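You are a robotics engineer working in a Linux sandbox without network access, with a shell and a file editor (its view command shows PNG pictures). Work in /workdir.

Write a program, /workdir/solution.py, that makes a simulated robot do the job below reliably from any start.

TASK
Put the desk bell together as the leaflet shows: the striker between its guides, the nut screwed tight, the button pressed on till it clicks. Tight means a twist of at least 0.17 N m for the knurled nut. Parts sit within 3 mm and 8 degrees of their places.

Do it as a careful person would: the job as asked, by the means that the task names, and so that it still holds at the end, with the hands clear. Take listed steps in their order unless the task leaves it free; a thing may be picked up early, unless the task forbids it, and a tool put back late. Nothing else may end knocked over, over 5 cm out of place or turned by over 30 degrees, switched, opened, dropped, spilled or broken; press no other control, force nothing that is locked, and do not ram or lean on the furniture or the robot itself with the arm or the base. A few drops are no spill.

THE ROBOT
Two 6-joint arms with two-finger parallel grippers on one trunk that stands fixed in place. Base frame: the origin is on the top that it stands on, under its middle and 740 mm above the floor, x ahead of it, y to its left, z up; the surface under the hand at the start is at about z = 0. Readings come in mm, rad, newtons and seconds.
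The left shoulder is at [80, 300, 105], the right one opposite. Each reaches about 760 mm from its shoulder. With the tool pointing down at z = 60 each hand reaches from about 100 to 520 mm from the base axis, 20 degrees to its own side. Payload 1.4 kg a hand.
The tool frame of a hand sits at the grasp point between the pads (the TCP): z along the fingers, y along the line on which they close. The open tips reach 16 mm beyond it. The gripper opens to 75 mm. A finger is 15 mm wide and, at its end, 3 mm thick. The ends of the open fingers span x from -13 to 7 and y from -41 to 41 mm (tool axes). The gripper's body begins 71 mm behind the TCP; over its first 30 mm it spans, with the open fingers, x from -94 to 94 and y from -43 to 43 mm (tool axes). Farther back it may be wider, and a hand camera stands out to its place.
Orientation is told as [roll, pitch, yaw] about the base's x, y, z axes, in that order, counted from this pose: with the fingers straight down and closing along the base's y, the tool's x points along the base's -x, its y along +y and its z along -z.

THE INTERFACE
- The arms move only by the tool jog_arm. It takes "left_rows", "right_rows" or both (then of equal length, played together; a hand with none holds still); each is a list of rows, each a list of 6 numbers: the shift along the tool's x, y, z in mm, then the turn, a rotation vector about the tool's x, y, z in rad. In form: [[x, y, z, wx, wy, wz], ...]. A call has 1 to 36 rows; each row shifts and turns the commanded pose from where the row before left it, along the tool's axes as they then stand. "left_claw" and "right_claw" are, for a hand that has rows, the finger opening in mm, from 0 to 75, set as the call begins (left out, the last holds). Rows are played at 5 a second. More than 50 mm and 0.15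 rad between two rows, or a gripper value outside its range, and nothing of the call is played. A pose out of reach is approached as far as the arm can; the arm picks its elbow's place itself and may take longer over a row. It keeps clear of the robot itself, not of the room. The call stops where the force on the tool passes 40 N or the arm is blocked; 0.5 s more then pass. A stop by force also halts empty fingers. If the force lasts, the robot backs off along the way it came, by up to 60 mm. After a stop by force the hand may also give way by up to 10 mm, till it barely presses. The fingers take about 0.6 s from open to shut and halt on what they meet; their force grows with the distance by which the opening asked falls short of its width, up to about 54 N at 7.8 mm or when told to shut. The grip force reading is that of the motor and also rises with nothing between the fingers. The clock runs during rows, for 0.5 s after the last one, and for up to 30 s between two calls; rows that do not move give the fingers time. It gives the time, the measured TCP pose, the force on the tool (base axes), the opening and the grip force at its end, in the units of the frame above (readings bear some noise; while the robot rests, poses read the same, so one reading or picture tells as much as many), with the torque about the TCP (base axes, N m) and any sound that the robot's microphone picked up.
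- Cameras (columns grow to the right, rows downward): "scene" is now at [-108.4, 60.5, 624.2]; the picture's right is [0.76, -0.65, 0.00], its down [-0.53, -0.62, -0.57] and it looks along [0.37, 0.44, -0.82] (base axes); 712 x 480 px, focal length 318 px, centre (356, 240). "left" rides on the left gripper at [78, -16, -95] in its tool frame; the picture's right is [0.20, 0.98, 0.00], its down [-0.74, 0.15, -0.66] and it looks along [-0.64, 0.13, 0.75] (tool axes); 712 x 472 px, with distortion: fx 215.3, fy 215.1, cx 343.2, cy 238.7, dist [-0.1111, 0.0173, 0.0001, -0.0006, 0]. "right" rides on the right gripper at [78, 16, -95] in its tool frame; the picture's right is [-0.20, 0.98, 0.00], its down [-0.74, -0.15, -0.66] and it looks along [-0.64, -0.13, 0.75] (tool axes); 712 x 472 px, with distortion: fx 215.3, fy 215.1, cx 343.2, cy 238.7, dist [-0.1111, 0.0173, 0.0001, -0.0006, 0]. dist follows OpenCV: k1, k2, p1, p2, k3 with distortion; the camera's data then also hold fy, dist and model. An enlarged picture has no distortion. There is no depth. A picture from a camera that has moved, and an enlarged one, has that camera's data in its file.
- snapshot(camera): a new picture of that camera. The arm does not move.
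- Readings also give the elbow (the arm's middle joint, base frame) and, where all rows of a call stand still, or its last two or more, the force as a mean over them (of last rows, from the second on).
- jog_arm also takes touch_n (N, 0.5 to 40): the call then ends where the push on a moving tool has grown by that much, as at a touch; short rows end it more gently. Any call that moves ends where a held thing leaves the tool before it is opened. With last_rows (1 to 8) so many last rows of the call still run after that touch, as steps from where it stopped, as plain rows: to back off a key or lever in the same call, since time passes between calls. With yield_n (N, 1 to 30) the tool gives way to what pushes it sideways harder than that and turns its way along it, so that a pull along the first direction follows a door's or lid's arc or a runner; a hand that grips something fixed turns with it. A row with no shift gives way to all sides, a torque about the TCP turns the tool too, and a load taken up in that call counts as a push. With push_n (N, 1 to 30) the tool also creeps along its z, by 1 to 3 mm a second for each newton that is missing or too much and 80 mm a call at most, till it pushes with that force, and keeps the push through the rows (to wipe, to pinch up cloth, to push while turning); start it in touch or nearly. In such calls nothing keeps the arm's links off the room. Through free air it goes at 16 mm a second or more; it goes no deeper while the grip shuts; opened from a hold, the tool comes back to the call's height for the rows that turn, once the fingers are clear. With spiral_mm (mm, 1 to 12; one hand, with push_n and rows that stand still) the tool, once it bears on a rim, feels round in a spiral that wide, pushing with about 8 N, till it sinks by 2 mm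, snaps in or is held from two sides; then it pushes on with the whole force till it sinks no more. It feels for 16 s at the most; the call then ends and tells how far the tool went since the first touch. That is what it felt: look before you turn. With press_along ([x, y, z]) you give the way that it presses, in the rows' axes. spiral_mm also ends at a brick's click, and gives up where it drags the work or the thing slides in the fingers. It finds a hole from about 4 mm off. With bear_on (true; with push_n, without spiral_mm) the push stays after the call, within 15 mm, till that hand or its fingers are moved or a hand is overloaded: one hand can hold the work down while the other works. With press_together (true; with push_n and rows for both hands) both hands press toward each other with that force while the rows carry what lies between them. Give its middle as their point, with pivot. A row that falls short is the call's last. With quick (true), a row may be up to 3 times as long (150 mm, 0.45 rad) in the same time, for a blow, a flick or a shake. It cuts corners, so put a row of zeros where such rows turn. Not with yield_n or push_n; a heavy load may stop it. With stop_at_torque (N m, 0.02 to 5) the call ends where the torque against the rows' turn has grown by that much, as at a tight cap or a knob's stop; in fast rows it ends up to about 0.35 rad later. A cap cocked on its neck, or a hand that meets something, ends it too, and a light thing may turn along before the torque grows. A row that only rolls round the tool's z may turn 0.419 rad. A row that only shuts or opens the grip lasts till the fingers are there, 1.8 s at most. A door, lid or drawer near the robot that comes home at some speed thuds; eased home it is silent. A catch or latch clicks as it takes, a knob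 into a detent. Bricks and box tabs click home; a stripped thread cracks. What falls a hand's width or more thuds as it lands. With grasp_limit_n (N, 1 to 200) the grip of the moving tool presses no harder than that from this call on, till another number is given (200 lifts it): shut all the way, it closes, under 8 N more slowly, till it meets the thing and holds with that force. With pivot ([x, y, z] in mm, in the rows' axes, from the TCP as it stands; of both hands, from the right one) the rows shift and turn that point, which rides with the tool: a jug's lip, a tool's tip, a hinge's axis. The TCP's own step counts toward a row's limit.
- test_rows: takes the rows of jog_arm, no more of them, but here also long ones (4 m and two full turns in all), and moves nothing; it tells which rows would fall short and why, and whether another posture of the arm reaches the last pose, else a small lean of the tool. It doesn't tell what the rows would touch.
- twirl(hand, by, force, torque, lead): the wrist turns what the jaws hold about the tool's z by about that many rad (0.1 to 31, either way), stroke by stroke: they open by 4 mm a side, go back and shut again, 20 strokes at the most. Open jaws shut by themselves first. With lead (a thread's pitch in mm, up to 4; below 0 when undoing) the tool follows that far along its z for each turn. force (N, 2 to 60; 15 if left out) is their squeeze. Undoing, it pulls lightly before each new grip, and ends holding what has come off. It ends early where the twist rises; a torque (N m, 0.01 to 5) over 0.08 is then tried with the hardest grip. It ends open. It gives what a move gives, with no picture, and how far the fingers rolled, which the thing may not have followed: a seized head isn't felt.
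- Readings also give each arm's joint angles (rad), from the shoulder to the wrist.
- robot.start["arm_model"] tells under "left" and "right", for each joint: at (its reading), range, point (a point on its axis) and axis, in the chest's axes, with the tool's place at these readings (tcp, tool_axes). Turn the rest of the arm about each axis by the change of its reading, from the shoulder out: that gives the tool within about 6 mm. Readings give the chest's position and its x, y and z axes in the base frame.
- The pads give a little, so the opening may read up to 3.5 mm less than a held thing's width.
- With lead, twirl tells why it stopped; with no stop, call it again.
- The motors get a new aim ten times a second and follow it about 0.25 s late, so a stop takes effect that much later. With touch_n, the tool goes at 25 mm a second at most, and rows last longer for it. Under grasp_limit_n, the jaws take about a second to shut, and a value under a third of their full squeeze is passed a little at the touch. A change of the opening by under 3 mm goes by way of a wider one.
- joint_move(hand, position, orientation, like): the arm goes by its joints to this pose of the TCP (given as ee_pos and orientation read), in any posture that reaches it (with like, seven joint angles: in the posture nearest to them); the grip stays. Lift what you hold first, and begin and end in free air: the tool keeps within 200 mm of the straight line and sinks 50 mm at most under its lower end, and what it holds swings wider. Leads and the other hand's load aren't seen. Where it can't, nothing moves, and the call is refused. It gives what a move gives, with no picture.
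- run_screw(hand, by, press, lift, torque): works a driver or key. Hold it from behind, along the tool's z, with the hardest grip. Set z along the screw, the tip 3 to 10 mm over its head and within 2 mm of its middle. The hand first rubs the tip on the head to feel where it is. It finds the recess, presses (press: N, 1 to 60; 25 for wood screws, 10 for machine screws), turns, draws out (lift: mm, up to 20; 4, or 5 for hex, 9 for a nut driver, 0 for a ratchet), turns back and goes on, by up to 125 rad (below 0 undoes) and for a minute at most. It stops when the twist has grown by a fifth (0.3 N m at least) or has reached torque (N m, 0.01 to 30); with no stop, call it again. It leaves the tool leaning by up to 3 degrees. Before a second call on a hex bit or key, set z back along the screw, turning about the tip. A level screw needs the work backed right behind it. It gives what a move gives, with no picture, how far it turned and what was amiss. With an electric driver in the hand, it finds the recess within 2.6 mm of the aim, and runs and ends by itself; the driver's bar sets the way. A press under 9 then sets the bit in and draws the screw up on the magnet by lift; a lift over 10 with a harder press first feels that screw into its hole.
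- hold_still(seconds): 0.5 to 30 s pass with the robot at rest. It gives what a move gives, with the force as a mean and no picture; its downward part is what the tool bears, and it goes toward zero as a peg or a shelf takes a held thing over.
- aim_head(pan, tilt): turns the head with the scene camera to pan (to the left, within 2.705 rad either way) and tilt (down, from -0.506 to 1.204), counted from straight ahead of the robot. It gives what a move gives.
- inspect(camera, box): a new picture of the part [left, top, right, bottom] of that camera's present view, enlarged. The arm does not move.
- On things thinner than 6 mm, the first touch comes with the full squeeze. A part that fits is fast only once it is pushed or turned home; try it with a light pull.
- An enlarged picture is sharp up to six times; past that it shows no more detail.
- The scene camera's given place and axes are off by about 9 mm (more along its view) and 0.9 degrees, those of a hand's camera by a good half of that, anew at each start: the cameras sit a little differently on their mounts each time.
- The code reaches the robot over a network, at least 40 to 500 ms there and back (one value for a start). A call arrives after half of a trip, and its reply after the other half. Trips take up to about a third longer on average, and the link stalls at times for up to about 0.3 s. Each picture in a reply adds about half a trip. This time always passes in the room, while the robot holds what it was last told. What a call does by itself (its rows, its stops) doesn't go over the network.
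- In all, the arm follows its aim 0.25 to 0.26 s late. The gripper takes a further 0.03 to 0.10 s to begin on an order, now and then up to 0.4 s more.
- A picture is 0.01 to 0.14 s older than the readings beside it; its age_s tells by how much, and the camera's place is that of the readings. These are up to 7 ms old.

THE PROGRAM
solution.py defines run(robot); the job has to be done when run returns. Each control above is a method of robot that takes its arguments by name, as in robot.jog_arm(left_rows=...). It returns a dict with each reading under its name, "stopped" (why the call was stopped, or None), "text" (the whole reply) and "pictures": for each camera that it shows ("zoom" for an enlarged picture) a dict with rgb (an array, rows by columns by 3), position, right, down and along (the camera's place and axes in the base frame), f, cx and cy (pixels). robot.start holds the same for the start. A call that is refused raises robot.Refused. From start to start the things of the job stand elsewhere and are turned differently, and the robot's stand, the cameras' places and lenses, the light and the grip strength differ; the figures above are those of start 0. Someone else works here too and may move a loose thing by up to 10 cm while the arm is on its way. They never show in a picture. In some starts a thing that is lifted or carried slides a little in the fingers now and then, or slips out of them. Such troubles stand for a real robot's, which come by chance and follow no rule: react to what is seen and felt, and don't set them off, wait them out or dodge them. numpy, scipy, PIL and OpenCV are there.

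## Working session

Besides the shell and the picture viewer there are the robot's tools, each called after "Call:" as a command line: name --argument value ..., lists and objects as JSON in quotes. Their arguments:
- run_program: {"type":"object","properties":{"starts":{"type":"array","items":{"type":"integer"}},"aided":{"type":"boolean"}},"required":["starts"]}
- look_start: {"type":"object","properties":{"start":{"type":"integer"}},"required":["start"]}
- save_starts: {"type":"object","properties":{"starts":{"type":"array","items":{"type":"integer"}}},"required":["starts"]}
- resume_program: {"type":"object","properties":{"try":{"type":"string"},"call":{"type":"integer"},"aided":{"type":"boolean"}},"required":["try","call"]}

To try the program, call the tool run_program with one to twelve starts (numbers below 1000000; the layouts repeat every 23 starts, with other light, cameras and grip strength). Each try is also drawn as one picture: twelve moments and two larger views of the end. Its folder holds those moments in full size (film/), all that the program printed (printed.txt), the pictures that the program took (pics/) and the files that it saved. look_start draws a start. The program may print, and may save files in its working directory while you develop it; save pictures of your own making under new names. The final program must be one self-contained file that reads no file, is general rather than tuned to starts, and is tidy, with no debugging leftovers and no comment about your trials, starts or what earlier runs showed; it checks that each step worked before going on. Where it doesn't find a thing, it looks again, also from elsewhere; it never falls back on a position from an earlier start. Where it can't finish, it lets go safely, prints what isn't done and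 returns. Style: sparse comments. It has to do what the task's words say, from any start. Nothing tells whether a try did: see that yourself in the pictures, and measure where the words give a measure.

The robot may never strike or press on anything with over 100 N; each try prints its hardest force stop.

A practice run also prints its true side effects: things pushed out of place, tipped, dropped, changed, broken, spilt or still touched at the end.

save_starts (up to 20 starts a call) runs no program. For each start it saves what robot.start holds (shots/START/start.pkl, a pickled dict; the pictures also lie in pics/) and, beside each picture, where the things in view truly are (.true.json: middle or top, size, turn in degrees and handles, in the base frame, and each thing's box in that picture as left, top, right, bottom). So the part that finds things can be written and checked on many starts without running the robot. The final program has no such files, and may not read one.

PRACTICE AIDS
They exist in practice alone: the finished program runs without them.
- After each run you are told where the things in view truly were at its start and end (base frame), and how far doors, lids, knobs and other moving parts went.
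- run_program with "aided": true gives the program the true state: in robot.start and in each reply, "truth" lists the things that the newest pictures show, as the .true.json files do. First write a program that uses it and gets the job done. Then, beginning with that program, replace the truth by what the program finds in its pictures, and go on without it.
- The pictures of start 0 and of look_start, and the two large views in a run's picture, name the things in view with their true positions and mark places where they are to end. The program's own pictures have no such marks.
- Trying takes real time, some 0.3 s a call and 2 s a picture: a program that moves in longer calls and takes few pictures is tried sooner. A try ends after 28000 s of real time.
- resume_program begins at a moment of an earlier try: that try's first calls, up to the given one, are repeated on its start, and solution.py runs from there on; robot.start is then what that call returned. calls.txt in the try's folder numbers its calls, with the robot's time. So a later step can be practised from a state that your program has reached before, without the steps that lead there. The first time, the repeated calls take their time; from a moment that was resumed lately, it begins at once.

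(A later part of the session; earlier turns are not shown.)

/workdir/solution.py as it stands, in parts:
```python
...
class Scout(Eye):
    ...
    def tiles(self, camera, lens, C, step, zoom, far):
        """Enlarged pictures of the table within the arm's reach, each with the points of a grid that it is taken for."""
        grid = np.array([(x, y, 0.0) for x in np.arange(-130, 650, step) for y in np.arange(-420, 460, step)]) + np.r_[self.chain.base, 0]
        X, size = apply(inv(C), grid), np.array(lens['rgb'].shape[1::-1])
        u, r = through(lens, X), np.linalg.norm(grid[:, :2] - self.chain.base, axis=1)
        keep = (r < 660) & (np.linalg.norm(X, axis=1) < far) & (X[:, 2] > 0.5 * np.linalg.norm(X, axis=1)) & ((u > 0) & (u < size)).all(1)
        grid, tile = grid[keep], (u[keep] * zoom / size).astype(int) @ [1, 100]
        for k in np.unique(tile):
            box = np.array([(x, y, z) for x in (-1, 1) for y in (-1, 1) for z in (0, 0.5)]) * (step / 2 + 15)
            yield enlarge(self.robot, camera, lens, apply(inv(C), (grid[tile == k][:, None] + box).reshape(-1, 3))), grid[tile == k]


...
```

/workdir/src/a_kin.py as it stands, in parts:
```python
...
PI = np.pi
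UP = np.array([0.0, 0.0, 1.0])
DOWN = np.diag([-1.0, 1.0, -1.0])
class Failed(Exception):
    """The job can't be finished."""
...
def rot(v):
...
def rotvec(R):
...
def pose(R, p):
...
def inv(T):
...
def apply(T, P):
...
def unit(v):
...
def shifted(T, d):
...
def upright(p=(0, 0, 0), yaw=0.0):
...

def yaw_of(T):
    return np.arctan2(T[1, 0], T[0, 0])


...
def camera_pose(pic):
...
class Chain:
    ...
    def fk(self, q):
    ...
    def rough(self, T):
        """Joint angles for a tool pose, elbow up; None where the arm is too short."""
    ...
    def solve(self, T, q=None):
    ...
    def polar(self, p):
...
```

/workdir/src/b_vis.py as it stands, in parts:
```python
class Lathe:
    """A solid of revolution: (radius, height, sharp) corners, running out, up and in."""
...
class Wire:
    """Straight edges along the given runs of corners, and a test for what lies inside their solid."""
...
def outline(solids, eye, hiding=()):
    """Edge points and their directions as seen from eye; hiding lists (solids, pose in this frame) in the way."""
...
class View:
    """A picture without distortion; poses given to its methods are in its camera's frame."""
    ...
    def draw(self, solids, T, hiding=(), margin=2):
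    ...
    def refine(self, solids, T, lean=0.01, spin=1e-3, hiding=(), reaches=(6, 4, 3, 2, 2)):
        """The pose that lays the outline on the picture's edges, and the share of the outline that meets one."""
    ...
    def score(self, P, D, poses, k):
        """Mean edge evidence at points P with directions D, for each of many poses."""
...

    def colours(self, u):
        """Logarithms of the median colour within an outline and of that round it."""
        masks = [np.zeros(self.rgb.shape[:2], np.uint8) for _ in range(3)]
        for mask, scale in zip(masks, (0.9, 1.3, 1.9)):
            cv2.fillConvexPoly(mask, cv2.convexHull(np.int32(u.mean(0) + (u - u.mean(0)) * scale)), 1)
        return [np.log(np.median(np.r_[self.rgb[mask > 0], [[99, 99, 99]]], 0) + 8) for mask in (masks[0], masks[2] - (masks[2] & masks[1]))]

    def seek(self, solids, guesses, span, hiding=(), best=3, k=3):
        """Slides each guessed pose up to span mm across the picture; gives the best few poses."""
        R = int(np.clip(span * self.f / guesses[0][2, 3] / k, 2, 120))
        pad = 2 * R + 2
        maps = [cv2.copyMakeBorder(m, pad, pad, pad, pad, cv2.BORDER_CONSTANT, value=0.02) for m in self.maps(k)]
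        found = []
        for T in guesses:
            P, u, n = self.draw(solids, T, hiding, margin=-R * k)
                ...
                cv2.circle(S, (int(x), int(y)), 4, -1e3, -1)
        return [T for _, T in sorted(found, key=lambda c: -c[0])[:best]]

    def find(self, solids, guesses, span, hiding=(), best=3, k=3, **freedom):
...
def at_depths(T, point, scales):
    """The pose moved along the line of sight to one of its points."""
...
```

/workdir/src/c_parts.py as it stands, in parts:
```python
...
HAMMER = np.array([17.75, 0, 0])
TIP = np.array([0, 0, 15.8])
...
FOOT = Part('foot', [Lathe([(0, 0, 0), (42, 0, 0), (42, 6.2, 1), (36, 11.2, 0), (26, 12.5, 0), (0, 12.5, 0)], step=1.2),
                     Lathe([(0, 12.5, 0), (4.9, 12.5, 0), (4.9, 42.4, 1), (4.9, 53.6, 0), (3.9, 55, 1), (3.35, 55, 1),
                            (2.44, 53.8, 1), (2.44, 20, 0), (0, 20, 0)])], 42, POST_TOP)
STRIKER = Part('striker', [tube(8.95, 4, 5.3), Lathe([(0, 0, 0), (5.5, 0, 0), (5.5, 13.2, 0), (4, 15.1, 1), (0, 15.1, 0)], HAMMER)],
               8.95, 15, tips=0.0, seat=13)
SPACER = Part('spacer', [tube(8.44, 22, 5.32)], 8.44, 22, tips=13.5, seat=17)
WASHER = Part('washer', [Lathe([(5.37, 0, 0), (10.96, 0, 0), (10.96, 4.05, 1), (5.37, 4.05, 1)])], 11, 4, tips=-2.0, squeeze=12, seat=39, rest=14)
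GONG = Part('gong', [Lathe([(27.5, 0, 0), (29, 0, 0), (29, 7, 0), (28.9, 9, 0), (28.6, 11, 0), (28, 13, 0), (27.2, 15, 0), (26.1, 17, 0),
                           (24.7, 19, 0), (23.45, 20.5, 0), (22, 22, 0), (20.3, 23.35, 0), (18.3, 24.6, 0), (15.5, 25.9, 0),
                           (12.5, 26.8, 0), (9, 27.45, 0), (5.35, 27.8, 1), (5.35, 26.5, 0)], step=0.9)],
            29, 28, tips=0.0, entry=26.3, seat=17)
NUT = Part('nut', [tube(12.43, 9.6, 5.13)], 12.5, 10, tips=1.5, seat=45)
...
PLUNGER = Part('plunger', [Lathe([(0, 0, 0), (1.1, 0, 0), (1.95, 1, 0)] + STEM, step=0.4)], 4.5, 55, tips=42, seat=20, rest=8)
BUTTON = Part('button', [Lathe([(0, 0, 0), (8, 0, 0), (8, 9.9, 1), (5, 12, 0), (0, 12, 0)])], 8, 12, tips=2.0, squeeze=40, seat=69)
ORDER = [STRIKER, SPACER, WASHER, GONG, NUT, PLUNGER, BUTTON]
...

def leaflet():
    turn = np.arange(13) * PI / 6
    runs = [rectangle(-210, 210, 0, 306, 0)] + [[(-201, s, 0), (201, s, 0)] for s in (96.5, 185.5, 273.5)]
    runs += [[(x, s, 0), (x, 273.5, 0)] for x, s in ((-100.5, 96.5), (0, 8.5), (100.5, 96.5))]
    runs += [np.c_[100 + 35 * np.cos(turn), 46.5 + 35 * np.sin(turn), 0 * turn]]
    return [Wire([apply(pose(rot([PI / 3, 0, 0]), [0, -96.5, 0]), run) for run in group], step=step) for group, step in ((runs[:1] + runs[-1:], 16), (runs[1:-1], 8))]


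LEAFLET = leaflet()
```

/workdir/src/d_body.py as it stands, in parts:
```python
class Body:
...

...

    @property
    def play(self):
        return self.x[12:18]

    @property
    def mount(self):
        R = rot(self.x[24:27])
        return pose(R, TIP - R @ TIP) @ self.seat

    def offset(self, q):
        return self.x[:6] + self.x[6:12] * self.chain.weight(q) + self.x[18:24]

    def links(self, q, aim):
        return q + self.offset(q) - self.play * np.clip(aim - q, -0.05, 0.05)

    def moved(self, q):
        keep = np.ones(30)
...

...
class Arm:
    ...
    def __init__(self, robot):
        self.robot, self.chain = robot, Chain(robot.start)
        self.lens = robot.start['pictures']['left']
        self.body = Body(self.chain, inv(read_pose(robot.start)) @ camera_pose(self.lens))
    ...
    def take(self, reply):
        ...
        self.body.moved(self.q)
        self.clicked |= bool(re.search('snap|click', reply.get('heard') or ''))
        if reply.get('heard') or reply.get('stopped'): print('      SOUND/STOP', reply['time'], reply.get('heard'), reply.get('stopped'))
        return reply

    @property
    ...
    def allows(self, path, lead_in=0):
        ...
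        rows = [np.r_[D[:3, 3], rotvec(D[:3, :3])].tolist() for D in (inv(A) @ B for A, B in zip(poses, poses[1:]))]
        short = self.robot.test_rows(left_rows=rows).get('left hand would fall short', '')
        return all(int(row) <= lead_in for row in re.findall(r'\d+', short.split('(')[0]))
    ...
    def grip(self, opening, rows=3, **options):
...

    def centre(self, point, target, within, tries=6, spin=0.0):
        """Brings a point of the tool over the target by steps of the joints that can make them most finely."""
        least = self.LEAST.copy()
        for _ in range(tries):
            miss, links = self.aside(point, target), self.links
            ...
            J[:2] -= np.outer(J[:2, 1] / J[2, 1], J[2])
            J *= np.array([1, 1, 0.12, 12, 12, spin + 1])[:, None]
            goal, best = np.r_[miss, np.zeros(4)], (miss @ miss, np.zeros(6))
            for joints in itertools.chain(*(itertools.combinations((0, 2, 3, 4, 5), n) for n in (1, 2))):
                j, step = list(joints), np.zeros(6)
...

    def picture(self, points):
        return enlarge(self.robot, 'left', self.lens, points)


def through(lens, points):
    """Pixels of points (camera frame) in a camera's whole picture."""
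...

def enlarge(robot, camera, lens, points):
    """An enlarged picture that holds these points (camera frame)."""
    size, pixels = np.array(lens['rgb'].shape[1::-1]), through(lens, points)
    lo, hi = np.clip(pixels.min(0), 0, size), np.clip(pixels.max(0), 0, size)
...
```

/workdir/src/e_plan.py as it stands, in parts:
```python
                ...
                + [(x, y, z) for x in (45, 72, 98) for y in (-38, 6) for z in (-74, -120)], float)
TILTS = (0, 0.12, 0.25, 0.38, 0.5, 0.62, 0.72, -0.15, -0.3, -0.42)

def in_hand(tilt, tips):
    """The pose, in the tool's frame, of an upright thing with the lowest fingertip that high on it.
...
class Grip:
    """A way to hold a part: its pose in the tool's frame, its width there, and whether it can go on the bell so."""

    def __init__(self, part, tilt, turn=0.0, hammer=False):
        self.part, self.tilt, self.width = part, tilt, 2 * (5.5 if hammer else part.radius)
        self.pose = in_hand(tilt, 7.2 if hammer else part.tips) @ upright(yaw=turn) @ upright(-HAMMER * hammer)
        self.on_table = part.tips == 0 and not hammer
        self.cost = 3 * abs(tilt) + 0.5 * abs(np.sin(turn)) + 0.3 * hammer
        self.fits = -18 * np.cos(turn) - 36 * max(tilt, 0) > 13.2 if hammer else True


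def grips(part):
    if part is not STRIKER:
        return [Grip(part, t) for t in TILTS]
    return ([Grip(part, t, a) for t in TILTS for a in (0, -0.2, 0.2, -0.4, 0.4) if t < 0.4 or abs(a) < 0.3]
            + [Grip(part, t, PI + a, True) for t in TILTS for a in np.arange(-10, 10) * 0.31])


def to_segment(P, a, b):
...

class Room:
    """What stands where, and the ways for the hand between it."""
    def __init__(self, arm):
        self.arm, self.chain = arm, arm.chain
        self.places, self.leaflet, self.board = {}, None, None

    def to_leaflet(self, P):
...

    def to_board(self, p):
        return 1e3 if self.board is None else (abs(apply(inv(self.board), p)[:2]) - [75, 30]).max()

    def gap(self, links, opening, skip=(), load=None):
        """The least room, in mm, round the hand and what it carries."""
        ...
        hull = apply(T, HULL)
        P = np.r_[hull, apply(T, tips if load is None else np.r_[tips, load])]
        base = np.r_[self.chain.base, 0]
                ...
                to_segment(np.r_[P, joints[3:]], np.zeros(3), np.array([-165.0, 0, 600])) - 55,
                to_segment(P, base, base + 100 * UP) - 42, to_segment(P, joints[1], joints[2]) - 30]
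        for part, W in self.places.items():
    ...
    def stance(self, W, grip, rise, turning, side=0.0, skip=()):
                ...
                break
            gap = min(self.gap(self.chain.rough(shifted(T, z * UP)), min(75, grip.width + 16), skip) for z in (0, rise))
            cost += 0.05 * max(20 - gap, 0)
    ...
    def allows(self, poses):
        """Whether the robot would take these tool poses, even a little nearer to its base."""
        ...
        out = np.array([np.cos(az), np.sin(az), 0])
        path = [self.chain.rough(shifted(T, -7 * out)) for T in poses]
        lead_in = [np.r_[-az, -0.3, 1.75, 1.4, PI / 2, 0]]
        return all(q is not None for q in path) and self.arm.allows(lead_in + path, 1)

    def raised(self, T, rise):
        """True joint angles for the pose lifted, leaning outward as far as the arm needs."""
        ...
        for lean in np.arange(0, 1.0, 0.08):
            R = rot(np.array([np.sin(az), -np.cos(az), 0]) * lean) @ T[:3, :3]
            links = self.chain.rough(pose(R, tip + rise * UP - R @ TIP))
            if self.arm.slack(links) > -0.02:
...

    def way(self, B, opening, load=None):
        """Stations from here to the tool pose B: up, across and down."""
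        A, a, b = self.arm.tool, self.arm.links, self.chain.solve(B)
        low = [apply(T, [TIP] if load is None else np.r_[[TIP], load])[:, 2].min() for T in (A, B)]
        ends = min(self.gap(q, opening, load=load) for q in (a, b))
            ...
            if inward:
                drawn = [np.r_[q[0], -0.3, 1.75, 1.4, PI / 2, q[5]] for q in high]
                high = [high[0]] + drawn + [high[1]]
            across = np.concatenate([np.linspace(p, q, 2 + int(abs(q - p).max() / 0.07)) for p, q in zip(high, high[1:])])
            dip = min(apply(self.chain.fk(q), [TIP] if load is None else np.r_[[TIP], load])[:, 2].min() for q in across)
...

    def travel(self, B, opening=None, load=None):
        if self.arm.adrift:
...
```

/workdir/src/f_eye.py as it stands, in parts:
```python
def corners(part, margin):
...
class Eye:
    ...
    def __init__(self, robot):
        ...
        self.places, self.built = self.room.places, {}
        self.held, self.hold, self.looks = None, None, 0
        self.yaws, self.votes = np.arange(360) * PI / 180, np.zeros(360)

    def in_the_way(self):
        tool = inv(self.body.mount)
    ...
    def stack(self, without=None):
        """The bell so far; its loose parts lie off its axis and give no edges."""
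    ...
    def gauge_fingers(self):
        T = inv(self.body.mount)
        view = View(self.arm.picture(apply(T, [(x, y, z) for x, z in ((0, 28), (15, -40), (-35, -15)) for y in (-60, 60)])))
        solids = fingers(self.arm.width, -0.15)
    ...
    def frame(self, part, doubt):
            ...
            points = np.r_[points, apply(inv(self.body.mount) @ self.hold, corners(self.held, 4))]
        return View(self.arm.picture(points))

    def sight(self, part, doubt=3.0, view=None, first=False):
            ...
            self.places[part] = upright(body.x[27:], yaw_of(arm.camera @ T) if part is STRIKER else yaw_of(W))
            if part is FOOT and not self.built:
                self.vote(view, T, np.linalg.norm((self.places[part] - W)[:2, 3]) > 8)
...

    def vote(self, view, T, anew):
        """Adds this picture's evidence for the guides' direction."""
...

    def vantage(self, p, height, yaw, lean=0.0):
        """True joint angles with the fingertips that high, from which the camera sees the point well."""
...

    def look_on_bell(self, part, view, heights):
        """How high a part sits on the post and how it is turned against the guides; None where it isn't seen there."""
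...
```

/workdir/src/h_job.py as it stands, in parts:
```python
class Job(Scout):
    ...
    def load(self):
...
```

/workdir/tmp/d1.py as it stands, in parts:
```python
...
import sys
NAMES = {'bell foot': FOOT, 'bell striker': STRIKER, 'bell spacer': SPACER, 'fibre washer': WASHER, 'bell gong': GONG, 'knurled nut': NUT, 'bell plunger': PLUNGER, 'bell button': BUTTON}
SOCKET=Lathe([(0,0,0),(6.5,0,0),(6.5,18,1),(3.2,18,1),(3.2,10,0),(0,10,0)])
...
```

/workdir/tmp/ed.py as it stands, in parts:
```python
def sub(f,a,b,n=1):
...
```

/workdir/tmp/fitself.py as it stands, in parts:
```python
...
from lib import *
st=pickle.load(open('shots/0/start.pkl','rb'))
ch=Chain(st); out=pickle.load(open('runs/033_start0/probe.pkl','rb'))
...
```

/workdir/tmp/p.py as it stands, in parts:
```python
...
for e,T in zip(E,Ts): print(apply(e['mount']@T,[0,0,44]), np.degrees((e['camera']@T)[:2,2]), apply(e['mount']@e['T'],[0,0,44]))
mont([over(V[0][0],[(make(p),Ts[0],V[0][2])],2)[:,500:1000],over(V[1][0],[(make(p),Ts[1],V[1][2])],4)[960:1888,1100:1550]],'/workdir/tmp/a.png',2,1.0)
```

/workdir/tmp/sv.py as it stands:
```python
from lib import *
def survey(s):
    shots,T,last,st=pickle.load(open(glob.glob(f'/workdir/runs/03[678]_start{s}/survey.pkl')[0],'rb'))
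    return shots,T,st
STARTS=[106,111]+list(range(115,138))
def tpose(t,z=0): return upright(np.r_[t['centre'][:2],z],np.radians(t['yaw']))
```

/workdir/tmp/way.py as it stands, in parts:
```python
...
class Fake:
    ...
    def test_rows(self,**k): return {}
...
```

```bash
cd /workdir && cat > tmp/d2.py <<'E'
from sv import *
rows=pickle.load(open('tmp/cands0.pkl','rb'))+pickle.load(open('tmp/cands1.pkl','rb'))
def behind(c):
    P=c['C'][:3,3]+np.outer(np.linspace(0,1,80),c['W'][:3,3]-c['C'][:3,3])
    x,y,z=apply(inv(c['L']),P).T
    return np.max([abs(x)-210,z*0.5-y*0.866-84,y-97,z-265],0).min()<12
for c in rows:
    c['true']=np.linalg.norm(c['err'])<(32 if c['kind']=='scene' else 45); c['leaf']=behind(c)
    d=c['ins']-c['outs']; c['f']=np.array([d.mean(),d[0]-d[2],d[0]-d[1],c['outs'][0]-c['outs'][2],c['outs'].mean()])
for kind in ('scene','hand'):
  for part in ['foot','striker','spacer','washer','gong','nut','plunger','button']:
    R=[c for c in rows if c['part']==part and c['kind']==kind]
    best={}
    for c in R:
        if c['true'] and c['seen']>0.9 and c['share']>best.get(c['s'],dict(share=0))['share']: best[c['s']]=c
    B=sorted(best.values(),key=lambda c:c['share'])
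    print('==',kind,part,len(B),'shares',[(c['s'],round(c['share'],2)) for c in B[:4]],'max %.2f'%B[-1]['share'])
    G=[c for c in B if c['share']>0.45]
    F=np.array([np.r_[c['f'],c['scale'],np.linalg.norm(c['err']),abs(c['dyaw'])*(part=='striker')] for c in G]); print('    min',F.min(0),'max',F.max(0))
    bad=sorted([c for c in R if not c['true'] and not c['leaf'] and c['seen']>0.9],key=lambda c:-c['share'])
    for c in bad[:3]: print('    bad',c['s'],c['i'],'%.2f'%c['share'],c['f'],'%.2f'%c['scale'],c['W'][:2,3].round())
E
./py tmp/d2.py
```

```text
== scene foot 25 shares [(128, 0.53), (111, 0.69), (119, 0.7), (115, 0.7)] max 0.82
    min [-1.33 -0.03 -0.01  0.09  4.8   0.96  2.85  0.  ] max [-1.11  0.02  0.03  0.28  5.11  1.01 28.63  0.  ]
    bad 122 10 0.41 [-0.06  0.    0.01  0.46  3.8 ] 0.99 [103. 771.]
    bad 122 10 0.40 [-0.07  0.03  0.01  0.45  3.82] 1.00 [102. 764.]
    bad 133 20 0.38 [-0.1  -0.01  0.    0.09  5.17] 0.99 [-26.  49.]
== scene striker 25 shares [(137, 0.65), (122, 0.66), (127, 0.67), (118, 0.67)] max 0.83
    min [-1.09  0.65  0.06  0.09  4.69  0.95  2.22  0.09] max [-0.32  1.21  0.25  0.27  5.09  1.01 29.04  3.41]
    bad 135 4 0.61 [-0.18 -0.01 -0.    0.13  4.77] 0.99 [580. 519.]
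    bad 135 4 0.61 [-0.18 -0.01 -0.    0.13  4.77] 0.99 [580. 519.]
    bad 135 4 0.60 [-0.18 -0.01 -0.    0.13  4.77] 0.99 [580. 519.]
== scene spacer 20 shares [(111, 0.59), (127, 0.68), (119, 0.69), (120, 0.7)] max 0.86
    min [-0.38 -0.02 -0.01  0.11  4.76  0.97  3.2   0.  ] max [-0.18  0.    0.01  0.28  5.1   1.02 24.67  0.  ]
    bad 135 4 0.85 [-0.17 -0.02 -0.01  0.13  4.79] 1.02 [560. 506.]
    bad 135 4 0.84 [-0.17 -0.02 -0.01  0.13  4.79] 1.02 [560. 506.]
    bad 135 8 0.79 [-0.18 -0.02 -0.01  0.13  4.79] 1.02 [560. 506.]
== scene washer 24 shares [(106, 0.75), (111, 0.85), (130, 0.85), (122, 0.85)] max 0.90
    min [-0.42  0.33  0.58  0.66  4.47  0.97  3.17  0.  ] max [-0.33  0.44  0.65  0.92  4.8   1.02 28.76  0.  ]
    bad 118 8 0.86 [-0.34  0.36  0.59  0.81  4.53] 0.96 [478. 416.]
    bad 118 8 0.86 [-0.34  0.36  0.59  0.81  4.53] 0.96 [478. 416.]
    bad 118 8 0.86 [-0.34  0.36  0.59  0.81  4.53] 0.96 [478. 416.]
== scene gong 25 shares [(106, 0.63), (130, 0.63), (122, 0.64), (137, 0.65)] max 0.80
    min [-0.48  0.03  0.    0.09  4.77  0.97  2.12  0.  ] max [-0.35  0.08  0.04  0.28  5.13  1.02 25.12  0.  ]
    bad 122 16 0.44 [-0.68  0.07  0.01  0.04  4.22] 0.99 [ 68. 275.]
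    bad 128 10 0.43 [-1.23 -0.02  0.03  0.15  4.86] 0.98 [230. 445.]
    bad 122 12 0.43 [-1.26 -0.03  0.01  0.1   4.77] 1.00 [283. 330.]
== scene nut 25 shares [(118, 0.76), (128, 0.76), (130, 0.78), (119, 0.79)] max 0.87
    min [-1.2   0.61  0.05  0.08  4.8   0.96  1.81  0.  ] max [ 0.08  1.3   0.25  0.27  5.21  1.02 24.31  0.  ]
    bad 120 7 0.76 [-0.46  0.38  0.53  0.8   4.57] 0.90 [528. 446.]
    bad 120 7 0.76 [-0.47  0.39  0.53  0.78  4.58] 0.90 [528. 446.]
    bad 129 11 0.76 [-0.42  0.46  0.65  0.68  4.66] 0.91 [237. 282.]
== scene plunger 24 shares [(106, 0.69), (123, 0.71), (124, 0.72), (122, 0.73)] max 0.80
    min [-0.26 -0.21 -0.07  0.55  4.52  0.97  4.88  0.  ] max [-0.11  0.05  0.07  0.78  4.82  1.02 31.62  0.  ]
    bad 118 8 0.78 [-0.11 -0.22 -0.06  0.72  4.58] 0.97 [530. 494.]
    bad 118 8 0.78 [-0.12 -0.23 -0.06  0.73  4.59] 0.97 [530. 494.]
    bad 118 4 0.75 [-0.14 -0.13  0.01  0.66  4.59] 0.97 [530. 494.]
== scene button 25 shares [(134, 0.37), (111, 0.43), (120, 0.69), (132, 0.85)] max 0.96
    min [-1.36 -0.02 -0.01  0.08  4.85  0.95  0.37  0.  ] max [-1.24  0.04  0.05  0.25  5.2   1.   22.63  0.  ]
    bad 127 4 0.74 [-0.43  0.   -0.    0.21  4.75] 1.03 [583. 449.]
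    bad 111 8 0.73 [-0.62  0.01  0.01  0.25  4.97] 1.04 [200. 370.]
    bad 111 8 0.73 [-0.62  0.01  0.01  0.25  4.97] 1.04 [200. 370.]
== hand foot 24 shares [(106, 0.18), (129, 0.22), (128, 0.3), (123, 0.31)] max 0.80
    min [-1.32 -0.05 -0.02  0.04  4.42  0.96  1.16  0.  ] max [-0.66  0.04  0.02  0.23  5.06  1.02 19.85  0.  ]
    bad 122 29 0.44 [-0.22  0.    0.01  0.11  5.01] 0.97 [228. 209.]
    bad 122 29 0.43 [-0.22  0.    0.01  0.11  5.01] 0.97 [228. 209.]
    bad 115 34 0.37 [-0.39  0.04 -0.    0.14  3.92] 0.99 [ -2. 375.]
== hand striker 20 shares [(117, 0.19), (127, 0.24), (132, 0.25), (123, 0.26)] max 0.81
    min [-1.02  0.83  0.09  0.11  4.01  0.91  1.3   0.12] max [-0.62  1.18  0.24  0.25  4.97  1.03 30.42  3.94]
    bad 122 29 0.56 [ 0.55 -0.03  0.01  0.14  4.61] 1.08 [228. 211.]
    bad 124 30 0.56 [-0.54  0.09  0.02  0.07  4.35] 0.95 [315. 336.]
    bad 124 30 0.55 [-0.53  0.07  0.02  0.07  4.35] 0.95 [315. 336.]
== hand spacer 14 shares [(133, 0.19), (121, 0.25), (123, 0.27), (120, 0.55)] max 0.76
    min [-0.48 -0.02 -0.01  0.    4.26  0.93  8.36  0.  ] max [-0.19  0.01  0.02  0.26  5.07  1.02 33.69  0.  ]
    bad 122 29 0.59 [ 1.16 -0.18 -0.02  0.19  4.41] 1.07 [228. 211.]
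    bad 122 29 0.58 [ 1.16 -0.18 -0.02  0.19  4.41] 1.07 [228. 211.]
    bad 130 37 0.56 [-0.62  0.94  0.17  0.14  4.28] 0.96 [217. 318.]
== hand washer 13 shares [(132, 0.41), (117, 0.67), (129, 0.76), (123, 0.82)] max 0.90
    min [-0.42  0.33  0.54  0.58  4.31  0.91  5.59  0.  ] max [-0.    0.45  0.65  0.83  4.81  1.05 34.03  0.  ]
    bad 137 29 0.85 [0.18 0.72 0.07 0.18 5.05] 1.11 [225. 157.]
    bad 137 29 0.85 [0.18 0.72 0.07 0.18 5.05] 1.11 [225. 157.]
    bad 121 32 0.76 [0.1  0.99 0.19 0.15 4.94] 1.10 [278. 234.]
== hand gong 18 shares [(118, 0.16), (130, 0.34), (111, 0.39), (134, 0.43)] max 0.72
    min [-0.47  0.02 -0.    0.01  4.27  0.97  1.27  0.  ] max [-0.1   0.09  0.03  0.24  5.02  1.02 26.32  0.  ]
    bad 111 20 0.47 [-1.23 -0.02  0.    0.19  4.94] 1.03 [355. 344.]
    bad 111 20 0.47 [-1.23 -0.02 -0.01  0.19  4.94] 1.03 [355. 344.]
    bad 119 27 0.46 [-1.25 -0.01  0.01  0.13  4.78] 1.02 [401. 297.]
== hand nut 22 shares [(125, 0.1), (127, 0.63), (120, 0.63), (130, 0.69)] max 0.88
    min [-1.14  0.63  0.01  0.01  4.16  0.92  2.12  0.  ] max [ 0.23  1.28  0.3   0.24  5.08  1.05 24.39  0.  ]
    bad 124 29 0.78 [-0.43  0.45  0.65  0.61  4.83] 0.86 [375. 274.]
    bad 122 31 0.78 [-0.43  0.41  0.63  0.69  4.61] 0.87 [431. 339.]
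    bad 124 29 0.77 [-0.43  0.45  0.66  0.61  4.83] 0.86 [375. 274.]
== hand plunger 7 shares [(106, 0.39), (125, 0.49), (129, 0.58), (124, 0.65)] max 0.75
    min [-0.27 -0.07 -0.01  0.52  3.93  0.96  6.4   0.  ] max [-0.15  0.12  0.1   0.9   4.79  0.99 41.09  0.  ]
    bad 135 30 0.57 [-0.54  0.16  0.04  0.04  4.22] 0.91 [266. 218.]
    bad 133 30 0.54 [-0.54  0.11  0.03  0.07  4.05] 0.90 [286. 230.]
    bad 135 33 0.52 [-0.58  0.13  0.06  0.04  4.29] 0.91 [266. 218.]
== hand button 20 shares [(127, 0.06), (125, 0.25), (121, 0.8), (134, 0.8)] max 0.94
    min [-1.4  -0.01 -0.01 -0.01  4.36  0.94  2.37  0.  ] max [-1.14  0.06  0.04  0.24  5.13  1.01 24.    0.  ]
    bad 115 29 0.73 [-0.65  0.05  0.01  0.14  4.87] 1.05 [416. 441.]
    bad 115 29 0.73 [-0.65  0.05  0.01  0.14  4.87] 1.04 [416. 441.]
    bad 135 33 0.72 [-0.26  0.64  0.09  0.17  4.17] 1.08 [164. 337.]
```

```bash
cd /workdir && cp -r src tmp/src_bak1 && python - <<'E'
import sys; sys.path.insert(0,'tmp')
from ed import sub
# ---- vision
sub('b_vis.py','''    def seek(self, solids, guesses, span, hiding=(), best=3, k=3):''','''    def seek(self, solids, guesses, span, hiding=(), best=3, k=3, least=-1.0):''')
sub('b_vis.py','''[T for _, T in sorted(found, key=lambda c: -c[0])[:best]]''','''[T for score, T in sorted(found, key=lambda c: -c[0])[:best] if score > least]''')
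sub('b_vis.py','''    def colours(self, u):
        """Logarithms of the median colour within an outline and of that round it."""''','''    def colours(self, u):
        """How much lighter, warmer and redder an outline is within than round it, and how warm it is round it."""''')
sub('b_vis.py','''        return [np.log(np.median(np.r_[self.rgb[mask > 0], [[99, 99, 99]]], 0) + 8) for mask in (masks[0], masks[2] - (masks[2] & masks[1]))]
''','''        inner, outer = (np.log(np.median(np.r_[self.rgb[m], [[99, 99, 99]]], 0) + 8) for m in (masks[0] > 0, masks[2] > masks[1]))
        d = inner - outer
        return d.mean(), d[0] - d[2], d[0] - d[1], outer[0] - outer[2]
''')
sub('a_kin.py','''def yaw_of(T):''','''def turned(T, turn, point):
    """The pose turned about a point; both are given in the frame that it stands in."""
    R = rot(turn)
    return pose(R, point - R @ point) @ T


def yaw_of(T):''')
# ---- parts
sub('c_parts.py','''

def leaflet():''','''SOCKET = Lathe([(0, 0, 0), (6.5, 0, 0), (6.5, 18, 1), (3.2, 18, 1), (3.2, 10, 0), (0, 10, 0)])


def has_colour(part, light, warm, red, ground):
    if part in (WASHER, PLUNGER):
        return red > 0.4 if part is WASHER else ground > 0.4 and red < 0.3
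    if part in (STRIKER, NUT):
        return warm > 0.4 and red < 0.4 and ground < 0.45
    low, high = {FOOT: (-3, -0.4), BUTTON: (-3, -0.85), GONG: (-0.75, 0.3), SPACER: (-0.7, 0.3)}[part]
    return low < light < high and abs(warm) < 0.2 and ground < 0.45


def leaflet():''')
sub('c_parts.py','''    return [Wire([apply(pose(rot([PI / 3, 0, 0]), [0, -96.5, 0]), run) for run in group], step=step) for group, step in ((runs[:1] + runs[-1:], 16), (runs[1:-1], 8))]
''','''    runs = [apply(pose(rot([PI / 3, 0, 0]), LEAFLET_EDGE), run) for run in runs]
    return Wire([runs[0], runs[-1]], step=16), Wire(runs[1:-1], step=8)
''')
sub('c_parts.py','LEAFLET = leaflet()','LEAFLET_EDGE = np.array([0, -96.5, 0])\nLEAFLET = leaflet()')
# ---- arm
sub('d_body.py','''        self.clicked |= bool(re.search('snap|click', reply.get('heard') or ''))
        if reply.get('heard') or reply.get('stopped'): print('      SOUND/STOP', reply['time'], reply.get('heard'), reply.get('stopped'))
        return reply
''','''        return self.listen(reply)

    def listen(self, reply):
        self.clicked |= bool(re.search('snap|click', reply.get('heard') or ''))
        return reply
''')
sub('d_body.py','''short = self.robot.test_rows(left_rows=rows).get(''','''short = self.listen(self.robot.test_rows(left_rows=rows)).get(''')
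sub('d_body.py','''    def picture(self, points):
        return enlarge(self.robot, 'left', self.lens, points)
''','''    def picture(self, points, camera='left', lens=None):
        """An enlarged picture that holds these points (camera frame)."""
        lens = lens or self.lens
        size, pixels = np.array(lens['rgb'].shape[1::-1]), through(lens, points)
        lo, hi = np.clip(pixels.min(0), 0, size), np.clip(pixels.max(0), 0, size)
        half = size / 2 * np.clip(((hi - lo) / size).max(), 1 / 6, 1)
        mid = np.clip((lo + hi) / 2, half, size - half)
        box = [int(round(x)) for x in np.r_[mid - half, mid + half]]
        return View(self.listen(self.robot.inspect(camera=camera, box=box))['pictures']['zoom'])
''')
s=open('src/d_body.py').read(); open('src/d_body.py','w').write(s[:s.index('\n\ndef enlarge')])
sub('d_body.py','''    def centre(self, point, target, within, tries=6, spin=0.0):
        """Brings a point of the tool over the target by steps of the joints that can make them most finely."""
        least = self.LEAST.copy()
''','''    def centre(self, point, target, R, within, tries=6, rigid=(12, 12, 1)):
        """Brings a point of the tool over the target by steps of the joints that can make them most finely;
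        rigid weighs a turn away from the orientation R against a shift."""
        least = self.LEAST.copy()
''')
sub('d_body.py','''            J *= np.array([1, 1, 0.12, 12, 12, spin + 1])[:, None]
            goal, best = np.r_[miss, np.zeros(4)], (miss @ miss, np.zeros(6))
''','''            J *= np.r_[1, 1, 0.12, rigid][:, None]
            goal = np.r_[miss, 0, rotvec(R @ self.tool[:3, :3].T) * rigid]
            best = goal @ goal, np.zeros(6)
''')
# ---- plan
sub('e_plan.py','-0.15, -0.3, -0.42)','-0.15, -0.3, -0.42, -0.55, -0.7)')
sub('e_plan.py','''    def __init__(self, part, tilt, turn=0.0, hammer=False):
        self.part, self.tilt, self.width = part, tilt, 2 * (5.5 if hammer else part.radius)
        self.pose = in_hand(tilt, 7.2 if hammer else part.tips) @ upright(yaw=turn) @ upright(-HAMMER * hammer)
        self.on_table = part.tips == 0 and not hammer
        self.cost = 3 * abs(tilt) + 0.5 * abs(np.sin(turn)) + 0.3 * hammer
        self.fits = -18 * np.cos(turn) - 36 * max(tilt, 0) > 13.2 if hammer else True


def grips(part):
    if part is not STRIKER:
        return [Grip(part, t) for t in TILTS]
    return ([Grip(part, t, a) for t in TILTS for a in (0, -0.2, 0.2, -0.4, 0.4) if t < 0.4 or abs(a) < 0.3]
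            + [Grip(part, t, PI + a, True) for t in TILTS for a in np.arange(-10, 10) * 0.31])
''','''    def __init__(self, part, tilt, turn=0.0, hammer=False, roll=0.0):
        self.part, self.tilt, self.width = part, tilt, 2 * (5.5 if hammer else part.radius)
        self.opening = min(75, self.width + 16)
        tips = max(7.2 if hammer else part.tips, abs(roll) * self.opening / 2 - part.rest)
        self.point = HAMMER * hammer + UP * (tips + 3)
        self.pose = in_hand(tilt, tips) @ turned(upright(yaw=turn) @ upright(-HAMMER * hammer), [roll, 0, 0], UP * (tips + 3))
        self.level = Grip(part, tilt, turn, hammer) if roll else self
        self.thin = part is STRIKER and not hammer
        self.cost = 3 * abs(tilt) + 0.5 * abs(np.sin(turn)) + 0.3 * hammer + 15 * abs(roll)
        self.fits = -18 * np.cos(turn) - 36 * max(tilt, 0) > 13.2 if hammer else True


def grips(part):
    """All ways to hold a part, the best first."""
    ways = list(itertools.product(TILTS, (0, -0.2, 0.2) if part in (STRIKER, SPACER, NUT, BUTTON) else (0,)))
    if part is STRIKER:
        found = [Grip(part, t, a) for t in TILTS for a in (0, -0.2, 0.2, -0.4, 0.4) if t < 0.4 or abs(a) < 0.3]
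        found += [Grip(part, t, PI + a, True, roll) for t, roll in ways for a in np.arange(-10, 10) * 0.31]
    else:
        found = [Grip(part, t, roll=roll) for t, roll in ways]
    return sorted(found, key=lambda grip: grip.cost)
''')
sub('e_plan.py','''        self.places, self.leaflet, self.board = {}, None, None
''','''        self.places, self.leaflet, self.margin = {}, None, 7
''')
sub('e_plan.py','''    def to_board(self, p):
        return 1e3 if self.board is None else (abs(apply(inv(self.board), p)[:2]) - [75, 30]).max()

''','')
sub('e_plan.py','''to_segment(P, base, base + 100 * UP) - 42, to_segment(P, joints[1], joints[2]) - 30]''','''to_segment(P, base, base + 100 * UP) - 34, to_segment(P, joints[1], joints[2]) - 22,
                (abs(P - base) - [36, 100, 6]).max(1)]''')
sub('e_plan.py','''min(75, grip.width + 16), skip)''','''grip.opening, skip)''')
sub('e_plan.py','''        path = [self.chain.rough(shifted(T, -7 * out)) for T in poses]
        lead_in = [np.r_[-az, -0.3, 1.75, 1.4, PI / 2, 0]]
        return all(q is not None for q in path) and self.arm.allows(lead_in + path, 1)
''','''        path = [self.chain.rough(shifted(T, -self.margin * out)) for T in poses]
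        if any(q is None for q in path):
            return False
        lead_in = [drawn_in(q) for q in np.linspace(self.arm.links, path[0], 5)]
        return self.arm.allows(lead_in + path, len(lead_in))
''')
sub('e_plan.py','''                drawn = [np.r_[q[0], -0.3, 1.75, 1.4, PI / 2, q[5]] for q in high]
                high = [high[0]] + drawn + [high[1]]
''','''                high = [high[0], drawn_in(high[0]), drawn_in(high[1]), high[1]]
''')
sub('e_plan.py','''class Room:''','''def drawn_in(links):
    return np.r_[links[0], -0.3, 1.75, 1.4, PI / 2, links[5]]


class Room:''')
sub('e_plan.py','''R = rot(np.array([np.sin(az), -np.cos(az), 0]) * lean) @ T[:3, :3]
            links = self.chain.rough(pose(R, tip + rise * UP - R @ TIP))''','''links = self.chain.rough(shifted(turned(T, np.array([np.sin(az), -np.cos(az), 0]) * lean, tip), rise * UP))''')
# ---- eye
sub('f_eye.py','''        self.held, self.hold, self.looks = None, None, 0
''','''        self.unsure, self.bias = set(), np.zeros(3)
        self.grip, self.looks, self.clear = None, 0, 0.0
''')
sub('f_eye.py','''    def in_the_way(self):''','''    @property
    def held(self):
        return self.grip and self.grip.part

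    @property
    def hold(self):
        return self.grip.pose

    def load(self):
        """Points round what the hand holds, in the tool's frame."""
        return apply(self.hold, np.r_[corners(self.held, 0), [np.zeros(3)]]) if self.held else np.zeros((0, 3))

    def travel(self, T, opening=None):
        self.room.travel(T, None if self.held else opening, self.load())

    def in_the_way(self):''')
sub('f_eye.py','View(self.arm.picture(apply(T, [(x, y, z) for x, z in ((0, 28), (15, -40), (-35, -15)) for y in (-60, 60)])))','self.arm.picture(apply(T, [(x, y, z) for x, z in ((0, 28), (15, -40), (-35, -15)) for y in (-60, 60)]))')
sub('f_eye.py','return View(self.arm.picture(points))','return self.arm.picture(points)')
sub('f_eye.py','''            if part is FOOT and not self.built:''','''            if part in self.unsure:
                self.correct(part, (self.places[part] - W)[:3, 3] * [1, 1, 0])
            if part is FOOT and not self.built:''')
sub('f_eye.py','''    def vote(self''','''    def correct(self, part, shift):
        """What was seen only from afar is off in the same way as this part was."""
        self.unsure.remove(part)
        self.bias += shift
        for other in self.unsure & set(self.places):
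            self.places[other] = shifted(self.places[other], shift)
        if self.room.leaflet is not None:
            self.room.leaflet = shifted(self.room.leaflet, shift)

    def vote(self''')
s=open('src/f_eye.py').read()
a=s.index('    def vantage(self'); b=s.index('    def look_on_bell')
s=s[:a]+'''    def vantage(self, p, height, yaw, lean=0.0, opening=75):
        """A tool pose with the fingertips that high from which the camera sees the point well, or None."""
        az = self.chain.polar(p)[1]
        R = (upright(yaw=az + PI + yaw) @ inv(in_hand(lean, 0)))[:3, :3]
        T = pose(R, np.r_[p[:2], height] - R @ TIP - 0.3 * (height - 50) * unit(R[:, 0] * [1, 1, 0]))
        for out in (0, 25):
            links = self.room.raised(shifted(T, out * np.array([np.cos(az), np.sin(az), 0])), 0)
            if links is not None and self.room.gap(links, opening) > 15 and self.room.allows([self.chain.fk(links)]):
                return self.chain.fk(links)

    def between_pads(self, hold):
        """The nearest pose that the shut pads leave to a part."""
        point, axis = apply(hold, self.grip.point), hold[:3, 2]
        return shifted(turned(hold, np.cross(axis, unit(axis * [1, 0, 1])), point), [0, -point[1], 0])

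    def look_in_hand(self, view=None, wide=False):
        """Corrects the held part's pose in the hand; a wide look allows for its having slid and swung."""
        part, tool, point = self.held, inv(self.body.mount), self.grip.point
        own, doubt = view is None, 14 if wide else 2.5
        view = view or self.arm.picture(apply(tool @ self.hold, corners(part, doubt + 4)))
        hiding, holds = self.in_the_way()[:1], [self.hold, self.between_pads(self.hold)]
        if FOOT in self.places:
            hiding.append((self.stack(), inv(self.arm.camera) @ self.places[FOOT]))
        guesses = [G for H in holds for G in at_depths(tool @ H, point, (0.98, 1, 1.02))]
        if wide:
            guesses += [tool @ shifted(turned(holds[1], [0, a, 0], apply(holds[1], point)), [x, 0, z])
                        for a in np.arange(-4, 5) * 0.13 for x in (-5, 0, 5) for z in (-10, -5, 0, 5, 10)]
        T, share = view.find(part.solids, guesses, 2.5 + wide, hiding, 3 + 5 * wide, lean=0.02 + 0.06 * wide,
                             spin=0.05 if part is STRIKER else 1e-3)
        D = inv(tool @ self.hold) @ T
        was, now = apply(tool @ self.hold, point), apply(T, point)
        scale = np.linalg.norm(was) / np.linalg.norm(now)
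        self.note('held ' + part.name + ' wide' * wide, view, [(part.solids, T, hiding)], share, 'd', apply(D, point) - point, np.degrees(rotvec(D[:3, :3])), 'y', apply(self.body.mount @ T, point)[1], 'scale', scale)
        slid = np.linalg.norm(now * scale - was) > 0.8 or np.linalg.norm(rotvec(D[:3, :3])) > 0.035
        if not wide and (share < max(0.45, 0.78 * self.clear) or slid and not own):
            return self.look_in_hand(wide=own)
        if share < 0.35:
            return False
        self.looks, self.clear = 1 if slid else min(self.looks + 1, 3), max(self.clear, share)
        self.grip.pose = self.body.mount @ at_depths(T, point, [scale ** (self.looks / (self.looks + 1)) if not wide else 1])[0]
        return True

'''+s[b:]
open('src/f_eye.py','w').write(s)
sub('e_plan.py','''    def gap(self, links, opening, skip=(), load=None):''','''    def gap(self, links, opening, skip=(), load=()):''')
sub('e_plan.py','''apply(T, tips if load is None else np.r_[tips, load])''','''apply(T, [*tips, *load])''')
sub('e_plan.py','''    def way(self, B, opening, load=None):''','''    def way(self, B, opening, load):''')
sub('e_plan.py','''[TIP] if load is None else np.r_[[TIP], load]''','''[TIP, *load]''',2)
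sub('e_plan.py','''    def travel(self, B, opening=None, load=None):''','''    def travel(self, B, opening, load):''')
E
cat > src/g_scout.py <<'E'


def grounded(C, T, point, height):
    """The upright pose of a thing seen at T from the camera at C, put where its point is that high."""
    eye, W = C[:3, 3], upright(yaw=yaw_of(C @ T))
    ray = apply(C @ T, point) - eye
    return shifted(W, eye + ray * (height - eye[2]) / ray[2] - apply(W, point))


class Scout(Eye):
    """Finds things on the table: with the head's camera first, then with the hand's."""

    def station(self, azimuth, radius, yaw=0.0):
        """A tool pose high over the table, leaning outward."""
        out = np.array([np.cos(azimuth), np.sin(azimuth), 0])
        return pose(rot(0.3 * np.cross(out, UP)) @ rot(UP * (azimuth + yaw)) @ DOWN, np.r_[self.chain.base, 200] + radius * out)

    def head_picture(self):
        self.arm.take(self.robot.aim_head(pan=0.55, tilt=0.95))
        return self.robot.snapshot(camera='scene')['pictures']['scene']

    def find_leaflet(self, picture):
        view, C = View(picture), camera_pose(picture)
        spots = np.array([(x, y, 0.0) for x in range(0, 900, 18) for y in range(-550, 900, 18) if 280 < np.hypot(x, y) < 950])
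        poses, found = np.tile(np.eye(4), (len(spots), 1, 1)), []
        poses[:, :3, 3] = spots
        for turn in np.arange(-3.1, 0, 0.05):
            poses[:, :3, :3] = Rot.from_rotvec(np.outer(np.arctan2(spots[:, 1], spots[:, 0]) + turn, UP)).as_matrix()
            seen = inv(C) @ poses
            scores = view.score(LEAFLET[0].P, LEAFLET[0].D, seen, 3)
            found += [(scores[i], seen[i]) for i in np.argsort(-scores)[:2]]
        T, share = view.find(LEAFLET, [T for _, T in sorted(found, key=lambda c: -c[0])[:16]], 0, lean=0.015, spin=0.05)
        self.note('leaflet', view, [(LEAFLET, T)], share, grounded(C, T, LEAFLET_EDGE, 0)[:2, 3])
        if share > 0.45:
            self.room.leaflet = shifted(grounded(C, T, LEAFLET_EDGE, 0), self.bias)

    def hidden(self, eye, p):
        return self.room.to_leaflet(np.linspace(eye, p, 60)).min() < 0

    def tiles(self, camera, lens, C, step, zoom, far):
        """Enlarged pictures of the table within the arm's reach, each with the points of a grid that it is taken for."""
        grid = np.array([(x, y, 0.0) for x in range(-130, 650, step) for y in range(-420, 460, step) if np.hypot(x, y) < 660])
        grid[:, :2] += self.chain.base
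        X, size = apply(inv(C), grid), np.array(lens['rgb'].shape[1::-1])
        u, distance = through(lens, X), np.linalg.norm(X, axis=1)
        box = np.array([(x, y, z) for x in (-1, 1) for y in (-1, 1) for z in (0, 1)]) * [step / 2 + 15, step / 2 + 15, 55]
        keep = (distance < far) & (X[:, 2] > 0.5 * distance) & ((u > 0) & (u < size)).all(1)
        keep &= [not all(self.hidden(C[:3, 3], p + corner) for corner in box[::2]) for p in grid]
        grid, tile = grid[keep], (u[keep] * zoom / size).astype(int) @ [1, 100]
        for points in (grid[tile == k] for k in np.unique(tile)):
            yield self.arm.picture(apply(inv(C), (points[:, None] + box).reshape(-1, 3)), camera, lens), points

    def spot(self, part, view, C, points, span):
        """Places near these points where the picture shows the part's outline and colour, as (share, part, pose)."""
        solids = self.stack() if part is FOOT else [SOCKET] + part.showing if part is PLUNGER else part.solids
        back, level = inv(C), part.rest + part.middle[2]
        guesses = [back @ upright(p + UP * part.rest) for p in points]
        for T in view.seek(solids[:1] if part is STRIKER else solids, guesses, span, best=5, k=2, least=0.08):
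            T = back @ grounded(C, T, part.middle, level)
            if part is STRIKER:
                yaws = np.arange(48) * PI / 24
                hammer = outline(solids[1:], inv(T)[:3, 3])
                scores = view.score(*hammer, np.array([T @ upright(rot(a * UP) @ HAMMER - HAMMER) for a in yaws]), 2)
                T = T @ upright(yaw=yaws[scores.argmax()])
            T, share = view.refine(solids, T, lean=0.02, spin=0.1 if part is STRIKER else 1e-3, reaches=(4, 3, 2, 2))
            W, u = grounded(C, T, part.middle, level), view.draw(solids, T)[1]
            whole = len(u) > 0.9 * len(outline(solids, inv(T)[:3, 3])[0])
            size = np.linalg.norm((W - C)[:3, 3]) / np.linalg.norm(T[:3, 3])
            if share > 0.5 and whole and abs(size - 0.98) < 0.08 and has_colour(part, *view.colours(u)) and not self.hidden(C[:3, 3], W[:3, 3]):
                yield share, part, W

    def scan(self, camera, lens, C, step, zoom, far, bias):
        """Enters the missing parts that this camera sees."""
        found = []
        for view, points in self.tiles(camera, lens, C, step, zoom, far):
            found += [match for part in self.missing() for match in self.spot(part, view, C, points, 0.7 * step)]
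        for share, part, W in sorted(found, key=lambda c: -c[0]):
            W = shifted(W, bias)
            if part not in self.places and all(np.linalg.norm((W - V)[:2, 3]) > other.radius + part.radius for other, V in self.places.items()):
                self.places[part] = W
                self.unsure.add(part)
                self.seen_at.append(W[:2, 3])
                self.note('found', None, None, camera, part.name, share, W[:3, 3], np.degrees(yaw_of(W)))

    def missing(self):
        return [part for part in [FOOT] + ORDER if part not in self.places and part not in self.built and part is not self.held]

    def search_with_head(self):
        if self.room.leaflet is None:
            self.find_leaflet(self.head_picture())
        for azimuth, radius in ((-self.arm.links[0], 230), (1.75, 230), (1.75, 340)):
            self.travel(self.station(azimuth, radius))
        picture = self.head_picture()
        self.find_leaflet(picture)
        self.scan('scene', picture, camera_pose(picture), 70, 7, 1200, self.bias)

    def search_with_hand(self, wanted):
        for azimuth, yaw in ((-0.2, 1.57), (0.6, 1.57), (-1.2, 1.57), (1.2, -1.57), (0.0, -1.57), (-0.7, 0.0), (0.4, 0.0)):
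            if all(part in self.places for part in wanted):
                break
            T = self.station(azimuth, 200, yaw)
            if self.room.gap(self.chain.solve(T), 5, load=self.load()) > 10 and self.room.allows([T]):
                self.travel(T, 5)
                self.scan('left', self.arm.lens, self.arm.camera, 40, 4, 420, np.zeros(3))

    def locate(self, part):
        if part not in self.places:
            self.search_with_head()
            self.search_with_hand([part])
        if part not in self.places:
            raise Failed(f'the {part.name} is not to be found')
E
python - <<'E'
import sys; sys.path.insert(0,'/workdir/tmp')
from ed import sub
sub('f_eye.py','self.unsure, self.bias = set(), np.zeros(3)','self.unsure, self.bias, self.seen_at = set(), np.zeros(3), [np.zeros(2), self.chain.base]')
E
cat > tmp/d3.py <<'E'
from sv import *
import sys
NAMES = {'bell foot': FOOT, 'bell striker': STRIKER, 'bell spacer': SPACER, 'fibre washer': WASHER, 'bell gong': GONG, 'knurled nut': NUT, 'bell plunger': PLUNGER, 'bell button': BUTTON}
class Fake:
    def __init__(s,st): s.start=st
for s in STARTS[int(sys.argv[1])::2]:
    shots,T,st=survey(s); t0=time.time()
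    st=pickle.load(open('shots/0/start.pkl','rb'))
    out=f'{s}:'
    for kind in ('scene','hand'):
        sc=Scout(Fake(st)); sc.note=lambda *a: None; sh_={}
        sc.find_leaflet(shots[2]['pic'])
        found=[]
        for sh in shots:
            if sh['kind']==kind:
                v=View(sh['pic'])
                for p in NAMES.values(): found+=list(sc.spot(p,v,sh['C'],sh['grid'],0.7*(40 if kind=='hand' else 80 if s<115 else 70)))
        out+=f'\n   {kind}: '
        for n,p in NAMES.items():
            Wt=tpose(T[n])@upright([-7.5*(p is STRIKER),0,0])
            good=[f[0] for f in found if f[1] is p and np.linalg.norm((f[2]-Wt)[:2,3])<47]
            bad=[(f[0],f[2][:2,3].round()) for f in found if f[1] is p and np.linalg.norm((f[2]-Wt)[:2,3])>=47]
            if not good and kind=='scene': out+=f'no {p.name}; '
            if bad:
                b=max(bad,key=lambda b:b[0]); near=min(NAMES,key=lambda m:np.linalg.norm(np.array(T[m]['centre'][:2])-b[1]))
                out+=f"BAD {p.name} {b[0]:.2f} (good {max(good,default=0):.2f}) {np.linalg.norm(np.array(T[near]['centre'][:2])-b[1]):.0f} from {near}; "
    print(out.replace('\n   hand: ',' | H ').replace('\n   scene: ',' '),round(time.time()-t0),flush=True)
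E
export OMP_NUM_THREADS=1 OPENBLAS_NUM_THREADS=1; (./py tmp/d3.py 0 > tmp/d0.log 2>&1 &  ./py tmp/d3.py 1 > tmp/d1.log 2>&1; wait); cat tmp/d0.log tmp/d1.log
```

```text
106: no spacer;  | H BAD spacer 0.50 (good 0.00) 16 from bell striker;  28
115: BAD spacer 0.51 (good 0.75) 28 from bell striker;  | H  37
117:  | H  37
119:  | H  35
121:  | H  41
123: BAD button 0.71 (good 0.96) 9 from bell spacer;  | H  43
125:  | H  37
127:  | H  37
129: no spacer;  | H  38
131:  | H  35
133:  | H  37
135:  | H  39
137:  | H  38
111: no button;  | H  30
116:  | H  37
118:  | H  38
120:  | H  37
122:  | H  39
124:  | H  39
126:  | H  40
128:  | H  34
130:  | H  40
132:  | H  36
134: no button;  | H BAD washer 0.51 (good 0.00) 61 from fibre washer;  34
136:  | H BAD washer 0.51 (good 0.00) 49 from fibre washer;  39
```

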